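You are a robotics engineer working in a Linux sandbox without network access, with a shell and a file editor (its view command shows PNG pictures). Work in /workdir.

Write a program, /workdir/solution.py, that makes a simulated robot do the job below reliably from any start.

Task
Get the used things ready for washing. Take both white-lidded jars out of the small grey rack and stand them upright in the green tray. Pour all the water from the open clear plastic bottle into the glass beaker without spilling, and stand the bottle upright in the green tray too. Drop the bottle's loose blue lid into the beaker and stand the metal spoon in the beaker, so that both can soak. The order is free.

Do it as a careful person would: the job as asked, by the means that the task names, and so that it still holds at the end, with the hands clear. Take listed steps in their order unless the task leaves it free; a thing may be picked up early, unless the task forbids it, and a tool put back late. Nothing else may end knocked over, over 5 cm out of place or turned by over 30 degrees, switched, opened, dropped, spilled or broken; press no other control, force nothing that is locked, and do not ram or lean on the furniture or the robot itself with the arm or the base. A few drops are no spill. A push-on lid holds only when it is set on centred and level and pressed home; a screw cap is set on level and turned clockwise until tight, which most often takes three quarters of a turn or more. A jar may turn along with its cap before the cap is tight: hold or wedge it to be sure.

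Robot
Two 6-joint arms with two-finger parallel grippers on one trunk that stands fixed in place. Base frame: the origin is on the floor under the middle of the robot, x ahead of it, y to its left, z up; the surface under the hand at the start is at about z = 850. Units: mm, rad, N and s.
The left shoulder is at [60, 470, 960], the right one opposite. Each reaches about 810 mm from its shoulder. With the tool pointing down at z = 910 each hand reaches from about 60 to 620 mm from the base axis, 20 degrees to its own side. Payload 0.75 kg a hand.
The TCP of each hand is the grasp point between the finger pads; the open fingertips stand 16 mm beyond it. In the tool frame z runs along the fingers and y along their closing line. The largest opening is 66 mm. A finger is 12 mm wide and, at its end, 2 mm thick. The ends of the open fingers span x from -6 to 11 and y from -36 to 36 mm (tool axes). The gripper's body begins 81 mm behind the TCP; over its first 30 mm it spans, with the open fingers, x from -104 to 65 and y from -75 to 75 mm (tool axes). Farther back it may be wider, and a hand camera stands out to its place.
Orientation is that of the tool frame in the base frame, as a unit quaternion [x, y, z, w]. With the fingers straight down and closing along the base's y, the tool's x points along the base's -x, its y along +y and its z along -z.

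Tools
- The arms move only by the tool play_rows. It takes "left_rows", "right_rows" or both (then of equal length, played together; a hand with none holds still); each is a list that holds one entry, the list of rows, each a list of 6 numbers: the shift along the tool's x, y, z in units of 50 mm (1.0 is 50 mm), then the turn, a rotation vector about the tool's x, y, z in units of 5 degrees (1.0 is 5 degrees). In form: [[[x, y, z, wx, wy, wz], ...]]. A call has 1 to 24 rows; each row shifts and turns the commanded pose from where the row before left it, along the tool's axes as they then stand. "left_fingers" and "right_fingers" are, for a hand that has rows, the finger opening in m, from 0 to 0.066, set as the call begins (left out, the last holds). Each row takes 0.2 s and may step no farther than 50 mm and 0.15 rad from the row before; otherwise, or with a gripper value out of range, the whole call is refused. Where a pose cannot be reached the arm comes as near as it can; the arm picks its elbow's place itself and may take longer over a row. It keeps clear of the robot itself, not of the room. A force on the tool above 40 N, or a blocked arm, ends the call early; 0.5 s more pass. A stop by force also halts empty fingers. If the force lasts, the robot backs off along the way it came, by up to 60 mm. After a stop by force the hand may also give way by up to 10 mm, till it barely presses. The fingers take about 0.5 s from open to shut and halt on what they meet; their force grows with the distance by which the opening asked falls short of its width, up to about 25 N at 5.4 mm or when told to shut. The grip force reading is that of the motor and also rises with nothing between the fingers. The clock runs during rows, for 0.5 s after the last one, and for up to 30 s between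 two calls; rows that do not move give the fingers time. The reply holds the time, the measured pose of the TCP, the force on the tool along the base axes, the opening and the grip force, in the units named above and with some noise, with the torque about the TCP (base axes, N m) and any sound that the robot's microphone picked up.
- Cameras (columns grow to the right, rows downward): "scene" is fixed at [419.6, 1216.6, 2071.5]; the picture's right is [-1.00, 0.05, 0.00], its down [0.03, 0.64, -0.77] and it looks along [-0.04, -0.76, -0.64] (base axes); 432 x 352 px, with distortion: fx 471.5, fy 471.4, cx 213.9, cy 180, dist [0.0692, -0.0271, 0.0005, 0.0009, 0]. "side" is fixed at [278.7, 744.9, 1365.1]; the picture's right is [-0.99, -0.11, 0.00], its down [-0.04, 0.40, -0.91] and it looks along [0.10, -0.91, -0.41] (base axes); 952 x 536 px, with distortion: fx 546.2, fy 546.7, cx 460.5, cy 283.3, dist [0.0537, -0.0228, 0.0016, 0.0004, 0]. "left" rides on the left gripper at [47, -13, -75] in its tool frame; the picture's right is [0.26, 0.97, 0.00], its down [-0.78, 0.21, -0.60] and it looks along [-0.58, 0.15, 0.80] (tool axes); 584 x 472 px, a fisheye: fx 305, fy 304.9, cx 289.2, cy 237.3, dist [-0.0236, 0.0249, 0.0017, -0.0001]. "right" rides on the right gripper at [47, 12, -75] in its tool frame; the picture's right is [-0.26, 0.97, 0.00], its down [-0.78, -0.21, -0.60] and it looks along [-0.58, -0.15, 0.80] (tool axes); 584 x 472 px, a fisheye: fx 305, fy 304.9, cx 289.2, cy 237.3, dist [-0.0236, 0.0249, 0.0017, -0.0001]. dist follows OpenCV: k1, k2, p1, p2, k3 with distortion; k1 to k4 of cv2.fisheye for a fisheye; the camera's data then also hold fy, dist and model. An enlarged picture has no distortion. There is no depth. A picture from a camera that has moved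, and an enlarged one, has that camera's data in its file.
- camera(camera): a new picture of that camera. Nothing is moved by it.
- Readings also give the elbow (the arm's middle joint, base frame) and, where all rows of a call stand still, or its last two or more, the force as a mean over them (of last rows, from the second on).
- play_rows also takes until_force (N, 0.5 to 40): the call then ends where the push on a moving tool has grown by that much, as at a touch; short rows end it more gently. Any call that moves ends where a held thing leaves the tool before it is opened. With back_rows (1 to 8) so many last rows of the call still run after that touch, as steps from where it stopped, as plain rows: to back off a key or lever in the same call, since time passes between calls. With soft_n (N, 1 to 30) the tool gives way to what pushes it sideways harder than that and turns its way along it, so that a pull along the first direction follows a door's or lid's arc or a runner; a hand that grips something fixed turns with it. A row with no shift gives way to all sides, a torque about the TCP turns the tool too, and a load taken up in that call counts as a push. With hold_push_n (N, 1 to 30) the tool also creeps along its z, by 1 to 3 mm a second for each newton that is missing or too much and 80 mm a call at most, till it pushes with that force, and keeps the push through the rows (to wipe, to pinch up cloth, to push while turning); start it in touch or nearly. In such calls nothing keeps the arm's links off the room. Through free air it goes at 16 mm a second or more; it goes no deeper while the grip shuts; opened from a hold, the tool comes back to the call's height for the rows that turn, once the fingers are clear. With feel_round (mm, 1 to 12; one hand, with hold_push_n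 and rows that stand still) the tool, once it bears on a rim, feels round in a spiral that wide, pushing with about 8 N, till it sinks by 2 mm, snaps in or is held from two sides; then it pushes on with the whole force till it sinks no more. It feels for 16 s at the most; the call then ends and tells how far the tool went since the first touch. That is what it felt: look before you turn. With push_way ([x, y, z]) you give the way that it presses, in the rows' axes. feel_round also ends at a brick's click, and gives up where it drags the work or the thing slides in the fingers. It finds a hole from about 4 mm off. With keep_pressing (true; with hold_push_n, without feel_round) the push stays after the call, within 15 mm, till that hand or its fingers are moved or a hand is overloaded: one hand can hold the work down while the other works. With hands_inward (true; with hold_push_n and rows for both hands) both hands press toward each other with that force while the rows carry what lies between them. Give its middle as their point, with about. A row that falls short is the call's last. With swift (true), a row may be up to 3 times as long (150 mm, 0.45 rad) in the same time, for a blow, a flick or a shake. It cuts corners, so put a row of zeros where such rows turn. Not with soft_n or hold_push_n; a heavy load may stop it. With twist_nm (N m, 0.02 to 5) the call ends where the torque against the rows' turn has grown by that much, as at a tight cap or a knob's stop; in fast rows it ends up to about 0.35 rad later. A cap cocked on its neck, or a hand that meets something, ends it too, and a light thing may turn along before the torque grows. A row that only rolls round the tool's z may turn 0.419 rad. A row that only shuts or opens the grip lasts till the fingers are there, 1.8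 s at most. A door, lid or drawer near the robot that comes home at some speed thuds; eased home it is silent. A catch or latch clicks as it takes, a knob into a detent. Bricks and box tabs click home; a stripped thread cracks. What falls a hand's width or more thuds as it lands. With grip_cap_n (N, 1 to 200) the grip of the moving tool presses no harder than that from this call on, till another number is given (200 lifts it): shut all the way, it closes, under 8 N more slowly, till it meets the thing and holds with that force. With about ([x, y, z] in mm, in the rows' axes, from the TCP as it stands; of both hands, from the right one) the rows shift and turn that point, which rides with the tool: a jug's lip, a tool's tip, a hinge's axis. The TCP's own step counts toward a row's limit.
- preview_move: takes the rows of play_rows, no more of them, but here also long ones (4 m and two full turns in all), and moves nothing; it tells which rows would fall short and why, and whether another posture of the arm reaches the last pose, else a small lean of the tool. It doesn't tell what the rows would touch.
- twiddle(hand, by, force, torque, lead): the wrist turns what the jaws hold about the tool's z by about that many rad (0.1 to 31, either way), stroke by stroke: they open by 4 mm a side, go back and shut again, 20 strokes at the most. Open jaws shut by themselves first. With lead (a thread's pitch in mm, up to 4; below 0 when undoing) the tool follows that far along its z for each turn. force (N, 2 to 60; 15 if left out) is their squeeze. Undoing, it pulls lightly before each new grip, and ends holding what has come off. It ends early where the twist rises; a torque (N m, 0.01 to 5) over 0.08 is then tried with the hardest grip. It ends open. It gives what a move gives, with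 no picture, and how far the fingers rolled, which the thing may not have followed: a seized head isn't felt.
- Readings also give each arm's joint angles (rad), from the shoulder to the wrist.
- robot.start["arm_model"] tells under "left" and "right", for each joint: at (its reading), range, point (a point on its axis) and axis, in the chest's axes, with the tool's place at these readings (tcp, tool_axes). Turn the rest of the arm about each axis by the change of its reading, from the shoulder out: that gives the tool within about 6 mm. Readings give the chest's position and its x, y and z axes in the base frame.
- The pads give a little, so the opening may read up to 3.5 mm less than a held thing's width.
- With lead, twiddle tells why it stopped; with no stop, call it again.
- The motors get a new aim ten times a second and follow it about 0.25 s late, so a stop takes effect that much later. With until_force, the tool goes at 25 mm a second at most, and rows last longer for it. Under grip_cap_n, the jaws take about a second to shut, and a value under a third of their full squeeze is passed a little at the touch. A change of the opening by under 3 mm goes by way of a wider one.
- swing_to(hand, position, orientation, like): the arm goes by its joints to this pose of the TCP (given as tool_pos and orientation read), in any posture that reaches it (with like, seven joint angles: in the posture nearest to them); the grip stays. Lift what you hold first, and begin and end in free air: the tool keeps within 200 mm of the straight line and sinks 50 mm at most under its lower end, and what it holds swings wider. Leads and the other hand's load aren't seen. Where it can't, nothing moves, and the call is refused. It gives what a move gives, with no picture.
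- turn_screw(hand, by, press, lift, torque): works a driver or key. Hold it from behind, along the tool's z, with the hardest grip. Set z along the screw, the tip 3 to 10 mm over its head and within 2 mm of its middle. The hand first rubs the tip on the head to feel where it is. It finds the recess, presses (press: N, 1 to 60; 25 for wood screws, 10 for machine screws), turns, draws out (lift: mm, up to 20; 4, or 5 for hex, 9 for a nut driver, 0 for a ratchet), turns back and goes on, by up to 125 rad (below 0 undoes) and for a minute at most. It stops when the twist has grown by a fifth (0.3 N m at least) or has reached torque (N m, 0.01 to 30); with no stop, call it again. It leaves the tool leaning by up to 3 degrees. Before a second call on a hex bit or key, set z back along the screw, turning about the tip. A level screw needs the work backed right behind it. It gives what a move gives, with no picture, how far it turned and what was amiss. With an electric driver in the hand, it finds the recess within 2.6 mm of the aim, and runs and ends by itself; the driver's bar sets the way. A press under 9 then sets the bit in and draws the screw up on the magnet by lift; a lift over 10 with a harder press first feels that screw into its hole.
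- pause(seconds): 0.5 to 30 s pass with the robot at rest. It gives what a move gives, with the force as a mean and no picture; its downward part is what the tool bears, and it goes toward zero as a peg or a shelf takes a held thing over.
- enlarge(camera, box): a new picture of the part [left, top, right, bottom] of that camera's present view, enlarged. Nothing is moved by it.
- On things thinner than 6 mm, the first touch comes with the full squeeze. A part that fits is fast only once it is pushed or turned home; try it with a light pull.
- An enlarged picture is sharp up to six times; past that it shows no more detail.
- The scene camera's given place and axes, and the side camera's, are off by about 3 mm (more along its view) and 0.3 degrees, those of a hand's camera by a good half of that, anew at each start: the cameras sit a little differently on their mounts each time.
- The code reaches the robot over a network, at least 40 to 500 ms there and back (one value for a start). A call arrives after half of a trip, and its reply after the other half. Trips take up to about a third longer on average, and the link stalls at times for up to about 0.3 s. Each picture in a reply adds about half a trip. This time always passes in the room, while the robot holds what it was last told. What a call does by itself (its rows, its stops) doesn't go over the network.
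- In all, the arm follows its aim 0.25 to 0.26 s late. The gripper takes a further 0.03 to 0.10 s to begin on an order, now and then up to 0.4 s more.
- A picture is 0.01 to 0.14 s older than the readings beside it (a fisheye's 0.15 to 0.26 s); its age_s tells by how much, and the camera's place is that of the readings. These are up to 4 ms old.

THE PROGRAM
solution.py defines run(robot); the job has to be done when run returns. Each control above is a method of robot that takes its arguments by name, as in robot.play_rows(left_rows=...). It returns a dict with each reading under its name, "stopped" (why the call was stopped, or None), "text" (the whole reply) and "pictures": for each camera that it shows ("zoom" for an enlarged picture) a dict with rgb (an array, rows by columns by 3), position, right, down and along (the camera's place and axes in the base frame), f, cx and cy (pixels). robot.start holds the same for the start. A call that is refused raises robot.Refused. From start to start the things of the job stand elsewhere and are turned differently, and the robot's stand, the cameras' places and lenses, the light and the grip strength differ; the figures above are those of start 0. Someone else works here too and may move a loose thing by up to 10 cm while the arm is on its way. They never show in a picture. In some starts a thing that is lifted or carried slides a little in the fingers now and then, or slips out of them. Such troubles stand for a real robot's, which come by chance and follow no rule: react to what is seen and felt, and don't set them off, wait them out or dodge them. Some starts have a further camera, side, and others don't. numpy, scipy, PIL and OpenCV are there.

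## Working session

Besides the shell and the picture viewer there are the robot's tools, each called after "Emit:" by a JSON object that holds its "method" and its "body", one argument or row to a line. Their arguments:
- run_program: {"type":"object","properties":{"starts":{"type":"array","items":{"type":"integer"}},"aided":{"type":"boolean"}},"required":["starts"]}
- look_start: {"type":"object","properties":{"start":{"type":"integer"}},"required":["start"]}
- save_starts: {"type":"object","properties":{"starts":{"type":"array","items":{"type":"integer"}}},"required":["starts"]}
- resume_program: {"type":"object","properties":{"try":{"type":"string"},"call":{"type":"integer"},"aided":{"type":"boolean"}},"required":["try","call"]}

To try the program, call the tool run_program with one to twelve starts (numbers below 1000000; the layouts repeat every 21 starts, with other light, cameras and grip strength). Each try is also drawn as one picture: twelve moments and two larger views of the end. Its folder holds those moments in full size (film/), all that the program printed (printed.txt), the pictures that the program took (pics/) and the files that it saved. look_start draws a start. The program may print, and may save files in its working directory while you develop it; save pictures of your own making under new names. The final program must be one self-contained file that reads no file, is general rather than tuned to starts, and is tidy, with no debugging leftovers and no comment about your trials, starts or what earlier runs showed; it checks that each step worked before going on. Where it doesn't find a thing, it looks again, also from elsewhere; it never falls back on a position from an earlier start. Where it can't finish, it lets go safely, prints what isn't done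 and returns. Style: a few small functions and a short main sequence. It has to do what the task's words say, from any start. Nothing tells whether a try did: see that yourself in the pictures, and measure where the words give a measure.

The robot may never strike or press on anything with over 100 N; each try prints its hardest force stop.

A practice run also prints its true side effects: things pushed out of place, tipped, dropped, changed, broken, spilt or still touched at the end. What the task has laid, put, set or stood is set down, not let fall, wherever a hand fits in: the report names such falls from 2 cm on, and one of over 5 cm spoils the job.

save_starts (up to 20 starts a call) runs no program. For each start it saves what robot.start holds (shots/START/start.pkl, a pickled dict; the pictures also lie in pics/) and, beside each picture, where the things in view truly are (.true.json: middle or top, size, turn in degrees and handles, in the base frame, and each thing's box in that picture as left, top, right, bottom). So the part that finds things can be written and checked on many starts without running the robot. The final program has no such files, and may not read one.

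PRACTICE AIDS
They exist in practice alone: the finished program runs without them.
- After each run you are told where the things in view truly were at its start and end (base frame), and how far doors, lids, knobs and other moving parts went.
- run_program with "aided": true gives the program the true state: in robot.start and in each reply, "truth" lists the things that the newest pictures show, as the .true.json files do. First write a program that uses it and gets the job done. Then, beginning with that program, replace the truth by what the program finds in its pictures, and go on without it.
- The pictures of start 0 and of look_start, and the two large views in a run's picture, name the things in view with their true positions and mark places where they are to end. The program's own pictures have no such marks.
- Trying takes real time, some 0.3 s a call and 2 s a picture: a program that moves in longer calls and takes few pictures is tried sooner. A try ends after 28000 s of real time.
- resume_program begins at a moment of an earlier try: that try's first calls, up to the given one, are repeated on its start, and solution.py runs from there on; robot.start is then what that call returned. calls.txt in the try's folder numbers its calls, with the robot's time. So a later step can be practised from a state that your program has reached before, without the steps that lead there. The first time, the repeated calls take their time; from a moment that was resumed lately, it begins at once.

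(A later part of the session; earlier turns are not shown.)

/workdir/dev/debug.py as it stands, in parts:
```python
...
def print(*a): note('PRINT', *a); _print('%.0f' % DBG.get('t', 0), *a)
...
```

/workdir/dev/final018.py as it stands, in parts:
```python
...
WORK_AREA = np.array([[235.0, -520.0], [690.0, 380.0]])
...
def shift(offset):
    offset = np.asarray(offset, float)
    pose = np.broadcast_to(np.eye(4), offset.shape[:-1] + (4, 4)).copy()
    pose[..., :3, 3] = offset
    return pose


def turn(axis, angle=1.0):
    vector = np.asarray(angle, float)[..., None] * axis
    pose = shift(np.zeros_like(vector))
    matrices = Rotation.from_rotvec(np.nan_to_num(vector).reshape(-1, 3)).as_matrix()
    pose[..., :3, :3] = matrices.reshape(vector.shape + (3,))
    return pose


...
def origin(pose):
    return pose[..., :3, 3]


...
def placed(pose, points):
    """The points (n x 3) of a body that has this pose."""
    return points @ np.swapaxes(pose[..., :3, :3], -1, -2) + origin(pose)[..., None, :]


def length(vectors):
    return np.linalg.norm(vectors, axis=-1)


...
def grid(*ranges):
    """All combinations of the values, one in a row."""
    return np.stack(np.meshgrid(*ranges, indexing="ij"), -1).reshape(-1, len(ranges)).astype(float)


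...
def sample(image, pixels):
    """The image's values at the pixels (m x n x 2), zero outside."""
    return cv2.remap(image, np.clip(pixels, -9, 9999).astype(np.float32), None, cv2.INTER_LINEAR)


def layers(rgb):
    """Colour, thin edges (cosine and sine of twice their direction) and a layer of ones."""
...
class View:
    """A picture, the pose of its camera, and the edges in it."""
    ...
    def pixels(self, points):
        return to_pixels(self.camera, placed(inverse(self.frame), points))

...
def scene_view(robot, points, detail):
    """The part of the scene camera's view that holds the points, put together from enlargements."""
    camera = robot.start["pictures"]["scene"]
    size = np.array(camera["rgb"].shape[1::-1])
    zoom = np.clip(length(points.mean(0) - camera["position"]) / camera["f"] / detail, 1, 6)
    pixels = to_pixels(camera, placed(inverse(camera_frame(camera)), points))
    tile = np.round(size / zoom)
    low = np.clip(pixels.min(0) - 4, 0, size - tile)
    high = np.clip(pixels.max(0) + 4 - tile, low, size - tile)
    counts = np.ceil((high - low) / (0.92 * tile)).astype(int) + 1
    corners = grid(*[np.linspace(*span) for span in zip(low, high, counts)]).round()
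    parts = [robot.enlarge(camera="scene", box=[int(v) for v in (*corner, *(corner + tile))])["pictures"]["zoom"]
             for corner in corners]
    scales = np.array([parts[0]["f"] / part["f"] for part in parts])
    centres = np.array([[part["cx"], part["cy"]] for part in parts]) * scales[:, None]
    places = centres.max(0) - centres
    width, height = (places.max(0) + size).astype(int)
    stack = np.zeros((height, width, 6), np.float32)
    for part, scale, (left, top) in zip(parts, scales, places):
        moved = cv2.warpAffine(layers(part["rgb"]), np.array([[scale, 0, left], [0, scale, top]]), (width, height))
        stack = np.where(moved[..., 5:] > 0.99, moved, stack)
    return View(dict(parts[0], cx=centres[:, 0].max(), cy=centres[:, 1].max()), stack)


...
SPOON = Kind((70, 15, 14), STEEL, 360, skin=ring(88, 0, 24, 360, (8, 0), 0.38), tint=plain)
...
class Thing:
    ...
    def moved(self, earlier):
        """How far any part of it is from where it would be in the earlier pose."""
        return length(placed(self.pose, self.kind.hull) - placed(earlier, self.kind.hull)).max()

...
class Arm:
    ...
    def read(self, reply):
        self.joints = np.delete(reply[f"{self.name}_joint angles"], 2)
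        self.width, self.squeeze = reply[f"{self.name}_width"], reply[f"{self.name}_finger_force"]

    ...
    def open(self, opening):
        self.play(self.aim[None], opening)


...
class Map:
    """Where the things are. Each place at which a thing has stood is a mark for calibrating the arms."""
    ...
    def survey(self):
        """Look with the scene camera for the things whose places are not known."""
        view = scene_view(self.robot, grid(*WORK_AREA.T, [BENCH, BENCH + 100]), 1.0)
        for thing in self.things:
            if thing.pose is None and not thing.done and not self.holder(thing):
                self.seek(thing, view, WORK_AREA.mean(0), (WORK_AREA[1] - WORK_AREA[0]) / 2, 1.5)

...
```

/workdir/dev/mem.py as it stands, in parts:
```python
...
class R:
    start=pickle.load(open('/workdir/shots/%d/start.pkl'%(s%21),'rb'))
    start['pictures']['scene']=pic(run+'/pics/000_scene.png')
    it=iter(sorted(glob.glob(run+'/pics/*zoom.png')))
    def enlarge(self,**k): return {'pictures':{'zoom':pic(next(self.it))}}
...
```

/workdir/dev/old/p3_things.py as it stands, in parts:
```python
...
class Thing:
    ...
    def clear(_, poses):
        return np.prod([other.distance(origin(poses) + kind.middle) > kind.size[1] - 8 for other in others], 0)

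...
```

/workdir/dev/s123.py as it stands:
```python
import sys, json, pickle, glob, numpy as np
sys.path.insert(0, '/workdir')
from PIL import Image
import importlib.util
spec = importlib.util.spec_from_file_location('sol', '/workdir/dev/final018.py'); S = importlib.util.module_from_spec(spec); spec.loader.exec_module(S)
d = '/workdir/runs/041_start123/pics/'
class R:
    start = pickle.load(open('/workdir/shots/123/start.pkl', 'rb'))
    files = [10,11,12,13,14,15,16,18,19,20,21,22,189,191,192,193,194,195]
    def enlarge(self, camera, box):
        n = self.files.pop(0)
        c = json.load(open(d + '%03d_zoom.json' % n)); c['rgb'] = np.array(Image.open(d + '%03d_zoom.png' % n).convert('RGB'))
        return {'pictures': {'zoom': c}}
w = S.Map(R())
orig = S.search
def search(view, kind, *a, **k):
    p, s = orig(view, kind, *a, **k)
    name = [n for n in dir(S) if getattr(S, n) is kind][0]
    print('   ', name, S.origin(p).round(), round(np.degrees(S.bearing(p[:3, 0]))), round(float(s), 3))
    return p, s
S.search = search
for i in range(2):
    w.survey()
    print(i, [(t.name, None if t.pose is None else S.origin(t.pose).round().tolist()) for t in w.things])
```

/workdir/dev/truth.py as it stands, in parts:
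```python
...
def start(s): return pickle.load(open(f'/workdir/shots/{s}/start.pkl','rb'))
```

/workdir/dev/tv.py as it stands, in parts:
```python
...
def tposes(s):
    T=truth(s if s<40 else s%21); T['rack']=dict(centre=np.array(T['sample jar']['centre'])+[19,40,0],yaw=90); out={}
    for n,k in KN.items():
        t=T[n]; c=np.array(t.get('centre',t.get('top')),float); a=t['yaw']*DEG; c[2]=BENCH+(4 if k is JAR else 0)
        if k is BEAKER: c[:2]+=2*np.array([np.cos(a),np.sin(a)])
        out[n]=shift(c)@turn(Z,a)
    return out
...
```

View /workdir/dev/out.png

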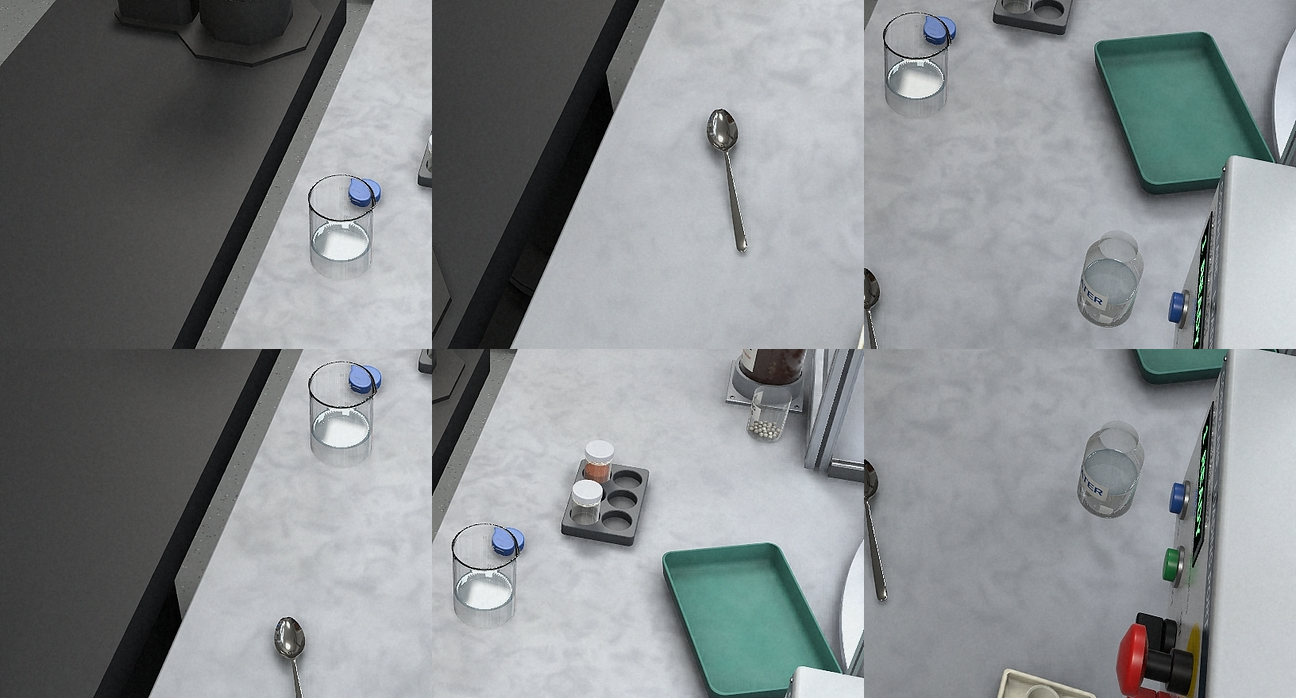

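```bash
cd /workdir/dev; cat >> s123.py <<'E'
print('--- at the true place')
R.files[:] = [10,11,12,13,14,15,16,18,19,20,21,22,189,191,192,193,194,195]
for i in range(3):
    view = S.scene_view(w.robot, S.grid(*S.WORK_AREA.T, [S.BENCH, S.BENCH + 100]), 1.0)
    g = S.shift([358, -262, 852]) @ S.turn(S.Z, np.radians(115))
    p, s = orig(view, S.SPOON, g, 15, swivel=0.2)
    p2, s2 = orig(view, S.SPOON_CLOSE_UP, g, 15, swivel=0.2)
    px = view.pixels(S.placed(p2, S.SPOON.skin))[None]
    print(i, 'with bench test', round(float(s), 3), 'outline only', round(float(s2), 3), S.origin(p2).round(), S.sample(view.colour, px)[0, :, 1].round())
Image.fromarray(view.colour.clip(0, 255).astype(np.uint8)).save('/workdir/dev/out.png')
E
python3 s123.py | tail -8; cat surv.py | head -60
```

```text
1 [('tray', [603.0, 85.0, 850.0]), ('rack', [419.0, 252.0, 850.0]), ('beaker', [318.0, 41.0, 850.0]), ('lid', [319.0, 148.0, 850.0]), ('bottle', [558.0, -170.0, 850.0]), ('first jar', [400.0, 210.0, 854.0]), ('second jar', [400.0, 291.0, 854.0]), ('spoon', [333.0, 98.0, 850.0])]
--- at the true place
0 with bench test 0.554 outline only 0.676 [ 358. -263.  852.] [147. 146. 146. 145. 148. 153. 152. 155. 153. 154. 148. 151. 189. 198.
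 195. 186. 191. 186. 183. 191. 193. 191. 193. 150. 147.]
1 with bench test 0.486 outline only 0.664 [ 358. -263.  852.] [145. 148. 145. 144. 150. 154. 154. 151. 154. 150. 146. 152. 191. 194.
 191. 185. 190. 186. 185. 191. 192. 189. 196. 147. 145.]
2 with bench test 0.457 outline only 0.661 [ 358. -263.  852.] [147. 151. 146. 144. 147. 152. 150. 151. 154. 152. 149. 152. 192. 194.
 192. 185. 190. 189. 184. 190. 195. 188. 196. 147. 147.]
# surv.py: replay first surveys of all runs; true score and best false score for each thing
import tv; from tv import *
import os
NM=dict(zip(['tray','rack','beaker','lid','first jar','second jar','bottle','spoon'],KN))
class Replay:
    def __init__(s,L): s.start=L['start']; s.it=iter([r for n,k,r in L['calls'] if n=='enlarge' and k['camera']=='scene'])
    def enlarge(s,**k): return next(s.it)
def views():
    if os.path.exists('surv.pkl'): D=pickle.load(open('surv.pkl','rb'))
    else: D={}
    for run in sorted(glob.glob('/workdir/runs/0[1-9][0-9]*')):
        key=run.split('/')[-1]
        if key in D or not os.path.exists(run+'/log.pkl'): continue
        L=pickle.load(open(run+'/log.pkl','rb')); E=[r for n,k,r in L['calls'] if n=='enlarge' and k['camera']=='scene'][:12]
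        D[key]=dict(start=L['start'],calls=[('enlarge',dict(camera='scene'),r) for r in E])
        pickle.dump(D,open('surv.pkl','wb'))
    return D
if __name__=='__main__':
  D=views()
  for key in [k for k in D if not sys.argv[1:] or any(a in k for a in sys.argv[1:])]:
    s=int(key.split('start')[1]); W=Map(Replay(D[key])); T=tposes(s%21)
    view=scene_view(W.robot, grid(*WORK_AREA.T, [BENCH, BENCH + 100]), 1.0); out=[]
    mid,half=WORK_AREA.mean(0),(WORK_AREA[1]-WORK_AREA[0])/2
    for th in W.things:
        P=T[NM[th.name]]; p,sc=search(view,th.kind,shift(2*Z*(th.kind is not JAR))@P,12)
        trues=[Thing('x',th.kind,T[n]) for n in KN if KN[n] is th.kind]
        if th.kind.headings or th.kind.wall: trues=[Thing('x',Kind((30,30,50),FLANKS),shift(origin(t.pose))) for t in trues]
        pf,sf=search(view,th.kind,shift([*mid,BENCH+2]),half,weigh=lambda P:W.likely(th,P)*np.prod([t.distance(origin(P)+th.kind.middle)>th.kind.size[1]-8 for t in trues],0))
        out.append('%s %.2f/%.2f%s'%(th.name[:3],sc,sf,str(origin(pf-T['rack'])[:2].astype(int)) if sf>0.75*sc else ''))
        W.put(th,p,1)
    print(key,' '.join(out),flush=True)
```

View /workdir/dev/out.png

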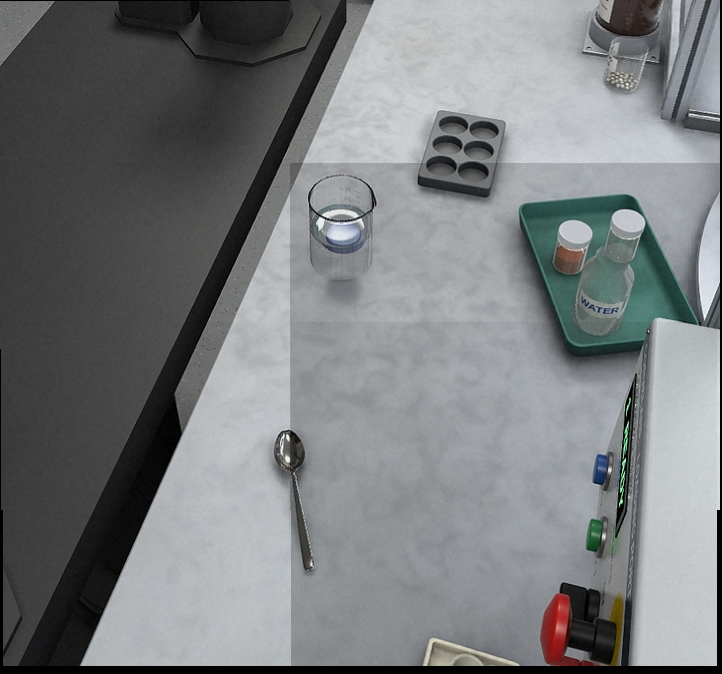

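```bash
cd /workdir/dev; cat build.sh; grep -n "def tposes" -A14 tv.py; grep -n "KN *=" -A3 tv.py; python3 - <<'E'
s=open('p2_view.py').read()
old="""        stack = np.where(moved[..., 5:] > 0.99, moved, stack)
"""
new="""        overlap = np.minimum(moved[..., 5], stack[..., 5]) > 0.99
        if overlap.any():                  # each enlargement has its own exposure
            moved[..., :3] *= np.median((stack[overlap, 1] + 1) / (moved[overlap, 1] + 1))
        stack = np.where(moved[..., 5:] > 0.99, moved, stack)
"""
assert s.count(old)==1
open('p2_view.py','w').write(s.replace(old,new))
f=open('final018.py').read(); assert f.count(old)==1
open('cand019.py','w').write(f.replace(old,new))
E
ls ../runs | sed 's/_start.*//' | sort | uniq -c | tr '\n' ' '
```

```text
#!/bin/sh
# build.sh debug [shots] | final
cd /workdir/dev
if [ "$1" = final ]; then cat p[0-9]_*.py | grep -v '^ *trace(' > ../solution.py
else cat p[0-9]_*.py debug.py > ../solution.py; echo "SHOTS = ${2:-0}" >> ../solution.py; fi
python3 -c "compile(open('/workdir/solution.py').read(),'s','exec')"; wc -l ../solution.py
6:def tposes(s):
7-    T=truth(s if s<40 else s%21); T['rack']=dict(centre=np.array(T['sample jar']['centre'])+[19,40,0],yaw=90); out={}
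8-    for n,k in KN.items():
9-        t=T[n]; c=np.array(t.get('centre',t.get('top')),float); a=t['yaw']*DEG; c[2]=BENCH+(4 if k is JAR else 0)
10-        if k is BEAKER: c[:2]+=2*np.array([np.cos(a),np.sin(a)])
11-        out[n]=shift(c)@turn(Z,a)
12-    return out
13-def paint(im,view,kind,pose,col,k=1):
14-    for a,b in zip(*[view.pixels(placed(view.facing(kind,pose),p)) for p in kind.outline]):
15-        d=(b-a)/(length(b-a)+1e-9)*1.5; cv2.line(im,tuple(((a-d+.5)*k*16-8).clip(-99999,99999).astype(int).tolist()),tuple(((a+d+.5)*k*16-8).clip(-99999,99999).astype(int).tolist()),col,1,cv2.LINE_AA,4)
16-def edgeim(v):
17-    e=v.edges@[1,1j]; return cv2.cvtColor(np.dstack([(np.angle(e)%(2*np.pi))*90/np.pi,np.full(e.shape,200),np.abs(e).clip(0,1)*255]).astype(np.uint8),cv2.COLOR_HSV2RGB)
18-class Fake:
19-    def __init__(self,s): self.start=start(s if s<40 else s%21); self.next=None
20-    def camera(self,camera):
4:KN={'jar tray':TRAY,'rack':RACK,'lab beaker':BEAKER,'water bottle lid':LID,'slurry jar':JAR,'sample jar':JAR,'rinse water bottle':BOTTLE,'powder spoon':SPOON}
5-def trace(*a): pass
6-def tposes(s):
7-    T=truth(s if s<40 else s%21); T['rack']=dict(centre=np.array(T['sample jar']['centre'])+[19,40,0],yaw=90); out={}
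      1 003       2 004       1 005       2 006       1 007       1 008       4 009       8 010      12 011      12 012      12 013      12 014      12 015      12 016       1 017       1 018       1 019       1 020      12 021       1 022       1 023       1 024       1 025       1 026       1 027       6 028      12 029       1 030       1 031       1 032       1 033       1 034       1 035       1 036       1 037       1 038       3 039      12 040      12 041 
```

```bash
cd /workdir/dev; cat > seam.py <<'E'
# seam.py VERSION: replay the first survey of earlier tries and compare with the true places
import sys, json, pickle, glob, re, importlib.util, numpy as np, cv2
cv2.setNumThreads(1)
from PIL import Image
import tv
spec = importlib.util.spec_from_file_location('sol', sys.argv[1]); S = importlib.util.module_from_spec(spec); spec.loader.exec_module(S)
base = pickle.load(open('/workdir/shots/123/start.pkl', 'rb'))
def load(p):
    c = json.load(open(p[:-4] + '.json')); c['rgb'] = np.array(Image.open(p).convert('RGB')); return c
NM = {'tray': ['jar tray'], 'rack': ['rack'], 'beaker': ['lab beaker'], 'lid': ['water bottle lid'], 'first jar': ['slurry jar', 'sample jar'],
      'second jar': ['slurry jar', 'sample jar'], 'bottle': ['rinse water bottle'], 'spoon': ['powder spoon']}
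class R:
    def __init__(s, d):
        s.start = dict(base, pictures=dict(base['pictures'], scene=load(d + '/pics/000_scene.png')))
        s.files = iter(sorted(glob.glob(d + '/pics/*_zoom.png')))
    def enlarge(s, **k): return {'pictures': {'zoom': load(next(s.files))}}
orig, scores = S.search, []
def search(*a, **k):
    p, sc = orig(*a, **k); scores.append(sc); return p, sc
S.search = search
for d in sorted(x for r in ('015', '016', '021', '029', '040', '041') for x in glob.glob('/workdir/runs/%s_*' % r)):
    n = int(d.split('start')[1]); T = tv.tposes(n % 21); scores.clear()
    try:
        w = S.Map(R(d)); w.survey()
    except Exception as e:
        print(d[-12:], 'ERR', repr(e)[:60], flush=True); continue
    out = []
    for t, sc in zip(w.things, scores):
        e = None if t.pose is None else min(S.length(S.origin(t.pose - T[k])[:2]) for k in NM[t.name])
        out.append('%s %.2f%s' % (t.name[:3], sc, ' NONE' if e is None else ' OFF%d' % e if e > 25 else ''))
    print(d.split('/')[-1], ' '.join(out), flush=True)
E
export OMP_NUM_THREADS=1 OPENBLAS_NUM_THREADS=1
python3 seam.py final018.py > seam_old.txt 2>&1 & python3 seam.py cand019.py > seam_new.txt 2>&1; wait; wc -l seam_*.txt; grep -E "NONE|OFF|ERR" seam_old.txt; echo ---; grep -E "NONE|OFF|ERR" seam_new.txt
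```

```text
Still running in the background as job /tmp/bash_jobs.1000/da1f14320a58 (pid 12889).
```

```bash
cd /workdir/dev; wc -l seam_*.txt; grep -E "NONE|OFF|ERR" seam_old.txt; echo ---; grep -E "NONE|OFF|ERR" seam_new.txt; tail -3 seam_new.txt
```

```text
  51 seam_new.txt
  51 seam_old.txt
 102 total
016_start79 tra 0.74 rac 0.51 bea 0.74 lid 0.30 NONE bot 0.61 fir 0.63 sec 0.60 spo 0.67
021_start83 tra 0.68 rac 0.37 NONE bea 0.77 lid 0.81 bot 0.56 fir 0.64 sec 0.49 spo 0.60
---
016_start79 tra 0.74 rac 0.51 bea 0.74 lid 0.30 NONE bot 0.61 fir 0.63 sec 0.60 spo 0.67
021_start83 tra 0.68 rac 0.37 NONE bea 0.77 lid 0.81 bot 0.56 fir 0.64 sec 0.49 spo 0.60
021_start89 tra 0.66 rac 0.28 NONE bea 0.78 lid 0.77 bot 0.62 fir 0.60 sec 0.58 spo 0.68
040_start107 tra 0.75 rac 0.62 bea 0.76 lid 0.83 bot 0.55 fir 0.72 sec 0.68 spo 0.66
040_start108 tra 0.68 rac 0.54 bea 0.71 lid 0.84 bot 0.57 fir 0.71 sec 0.58 spo 0.53
040_start109 tra 0.70 rac 0.62 bea 0.71 lid 0.84 bot 0.64 fir 0.69 sec 0.64 spo 0.58
```

```bash
cd /workdir/dev; wc -l seam_*.txt; grep -E "NONE|OFF|ERR" seam_old.txt; echo ---; grep -E "NONE|OFF|ERR" seam_new.txt; echo; python3 - <<'E'
import re
o=open('seam_old.txt').read().splitlines(); n=open('seam_new.txt').read().splitlines()
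for a,b in zip(o,n):
    A=dict(re.findall(r'(\w{3}) (\d\.\d\d)',a)); B=dict(re.findall(r'(\w{3}) (\d\.\d\d)',b))
    d=[f'{k} {A[k]}->{B[k]}' for k in A if k in B and abs(float(A[k])-float(B[k]))>0.015]
    if d: print(a.split()[0], d)
E
```

```text
   72 seam_new.txt
   72 seam_old.txt
  144 total
016_start79 tra 0.74 rac 0.51 bea 0.74 lid 0.30 NONE bot 0.61 fir 0.63 sec 0.60 spo 0.67
021_start83 tra 0.68 rac 0.37 NONE bea 0.77 lid 0.81 bot 0.56 fir 0.64 sec 0.49 spo 0.60
041_start123 tra 0.64 rac 0.56 bea 0.71 lid 0.56 bot 0.56 fir 0.60 sec 0.56 spo 0.44 NONE
---
016_start79 tra 0.74 rac 0.51 bea 0.74 lid 0.30 NONE bot 0.61 fir 0.63 sec 0.60 spo 0.67
021_start83 tra 0.68 rac 0.37 NONE bea 0.77 lid 0.81 bot 0.56 fir 0.64 sec 0.49 spo 0.60
021_start89 tra 0.66 rac 0.28 NONE bea 0.78 lid 0.77 bot 0.62 fir 0.60 sec 0.58 spo 0.68

021_start89 ['rac 0.56->0.28']
041_start123 ['spo 0.44->0.68']
```

```bash
cd /workdir/dev; python3 - <<'E'
s=open('old18/p2_view.py').read()
old=s[s.index("    stack = np.zeros((height, width, 6), np.float32)"):s.index("    return View(dict(parts[0], cx=")]
new="""    stack, gains = np.zeros((height, width, 6), np.float32), []
    for part, scale, (left, top) in zip(parts, scales, places):
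        moved = cv2.warpAffine(layers(part["rgb"]), np.array([[scale, 0, left], [0, scale, top]]), (width, height))
        overlap = np.minimum(moved[..., 5], stack[..., 5]) > 0.99
        gains.append(np.median((stack[overlap, 1] + 1) / (moved[overlap, 1] + 1)) if overlap.any() else 1.0)
        moved[..., :3] *= gains[-1]        # each enlargement has its own exposure
        stack = np.where(moved[..., 5:] > 0.99, moved, stack)
    stack[..., :3] /= np.median(gains)
"""
open('p2_view.py','w').write(s.replace(old,new))
f=open('final018.py').read(); assert f.count(old)==1
open('cand019.py','w').write(f.replace(old,new))
s=open('seam.py').read()
s=s.replace("for d in sorted(x for r in ('015', '016', '021', '029', '040', '041') for x in glob.glob('/workdir/runs/%s_*' % r)):","for d in sorted(x for r in ('015', '016', '021', '029', '040', '041') for x in glob.glob('/workdir/runs/%s_*' % r))[int(sys.argv[2])::2]:")
open('seam.py','w').write(s)
E
export OMP_NUM_THREADS=1 OPENBLAS_NUM_THREADS=1
python3 seam.py cand019.py 0 > seam_a.txt 2>&1 & python3 seam.py cand019.py 1 > seam_b.txt 2>&1; wait; cat seam_a.txt seam_b.txt | sort > seam_new.txt
```

```text
Still running in the background as job /tmp/bash_jobs.1000/650283ffbe4e (pid 13453).
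```

```bash
cd /workdir/dev; wc -l seam_old.txt seam_new.txt; grep -E "NONE|OFF|ERR" seam_new.txt; echo; python3 - <<'E'
import re
o=sorted(open('seam_old.txt').read().splitlines()); n=sorted(open('seam_new.txt').read().splitlines())
for a,b in zip(o,n):
    assert a.split()[0]==b.split()[0]
    A=dict(re.findall(r'(\w{3}) (\d\.\d\d)',a)); B=dict(re.findall(r'(\w{3}) (\d\.\d\d)',b))
    d=[f'{k} {A[k]}->{B[k]}' for k in A if k in B and abs(float(A[k])-float(B[k]))>0.015]
    if d: print(a.split()[0], d)
E
```

```text
   72 seam_old.txt
   72 seam_new.txt
  144 total
016_start79 tra 0.74 rac 0.51 bea 0.74 lid 0.30 NONE bot 0.61 fir 0.63 sec 0.60 spo 0.67
021_start83 tra 0.68 rac 0.37 NONE bea 0.77 lid 0.81 bot 0.56 fir 0.64 sec 0.49 spo 0.60

041_start123 ['spo 0.44->0.68']
```

```bash
cd /workdir/dev; ./build.sh final; cmp ../solution.py cand019.py && echo same-as-candidate; cp ../solution.py final019.py; mkdir -p old19; cp p[0-9]_*.py old19/; diff final018.py final019.py; pgrep -a python | head
```

```text
1305 ../solution.py
same-as-candidate
195c195
<     stack = np.zeros((height, width, 6), np.float32)
---
>     stack, gains = np.zeros((height, width, 6), np.float32), []
197a198,200
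>         overlap = np.minimum(moved[..., 5], stack[..., 5]) > 0.99
>         gains.append(np.median((stack[overlap, 1] + 1) / (moved[overlap, 1] + 1)) if overlap.any() else 1.0)
>         moved[..., :3] *= gains[-1]        # each enlargement has its own exposure
198a202
>     stack[..., :3] /= np.median(gains)
```

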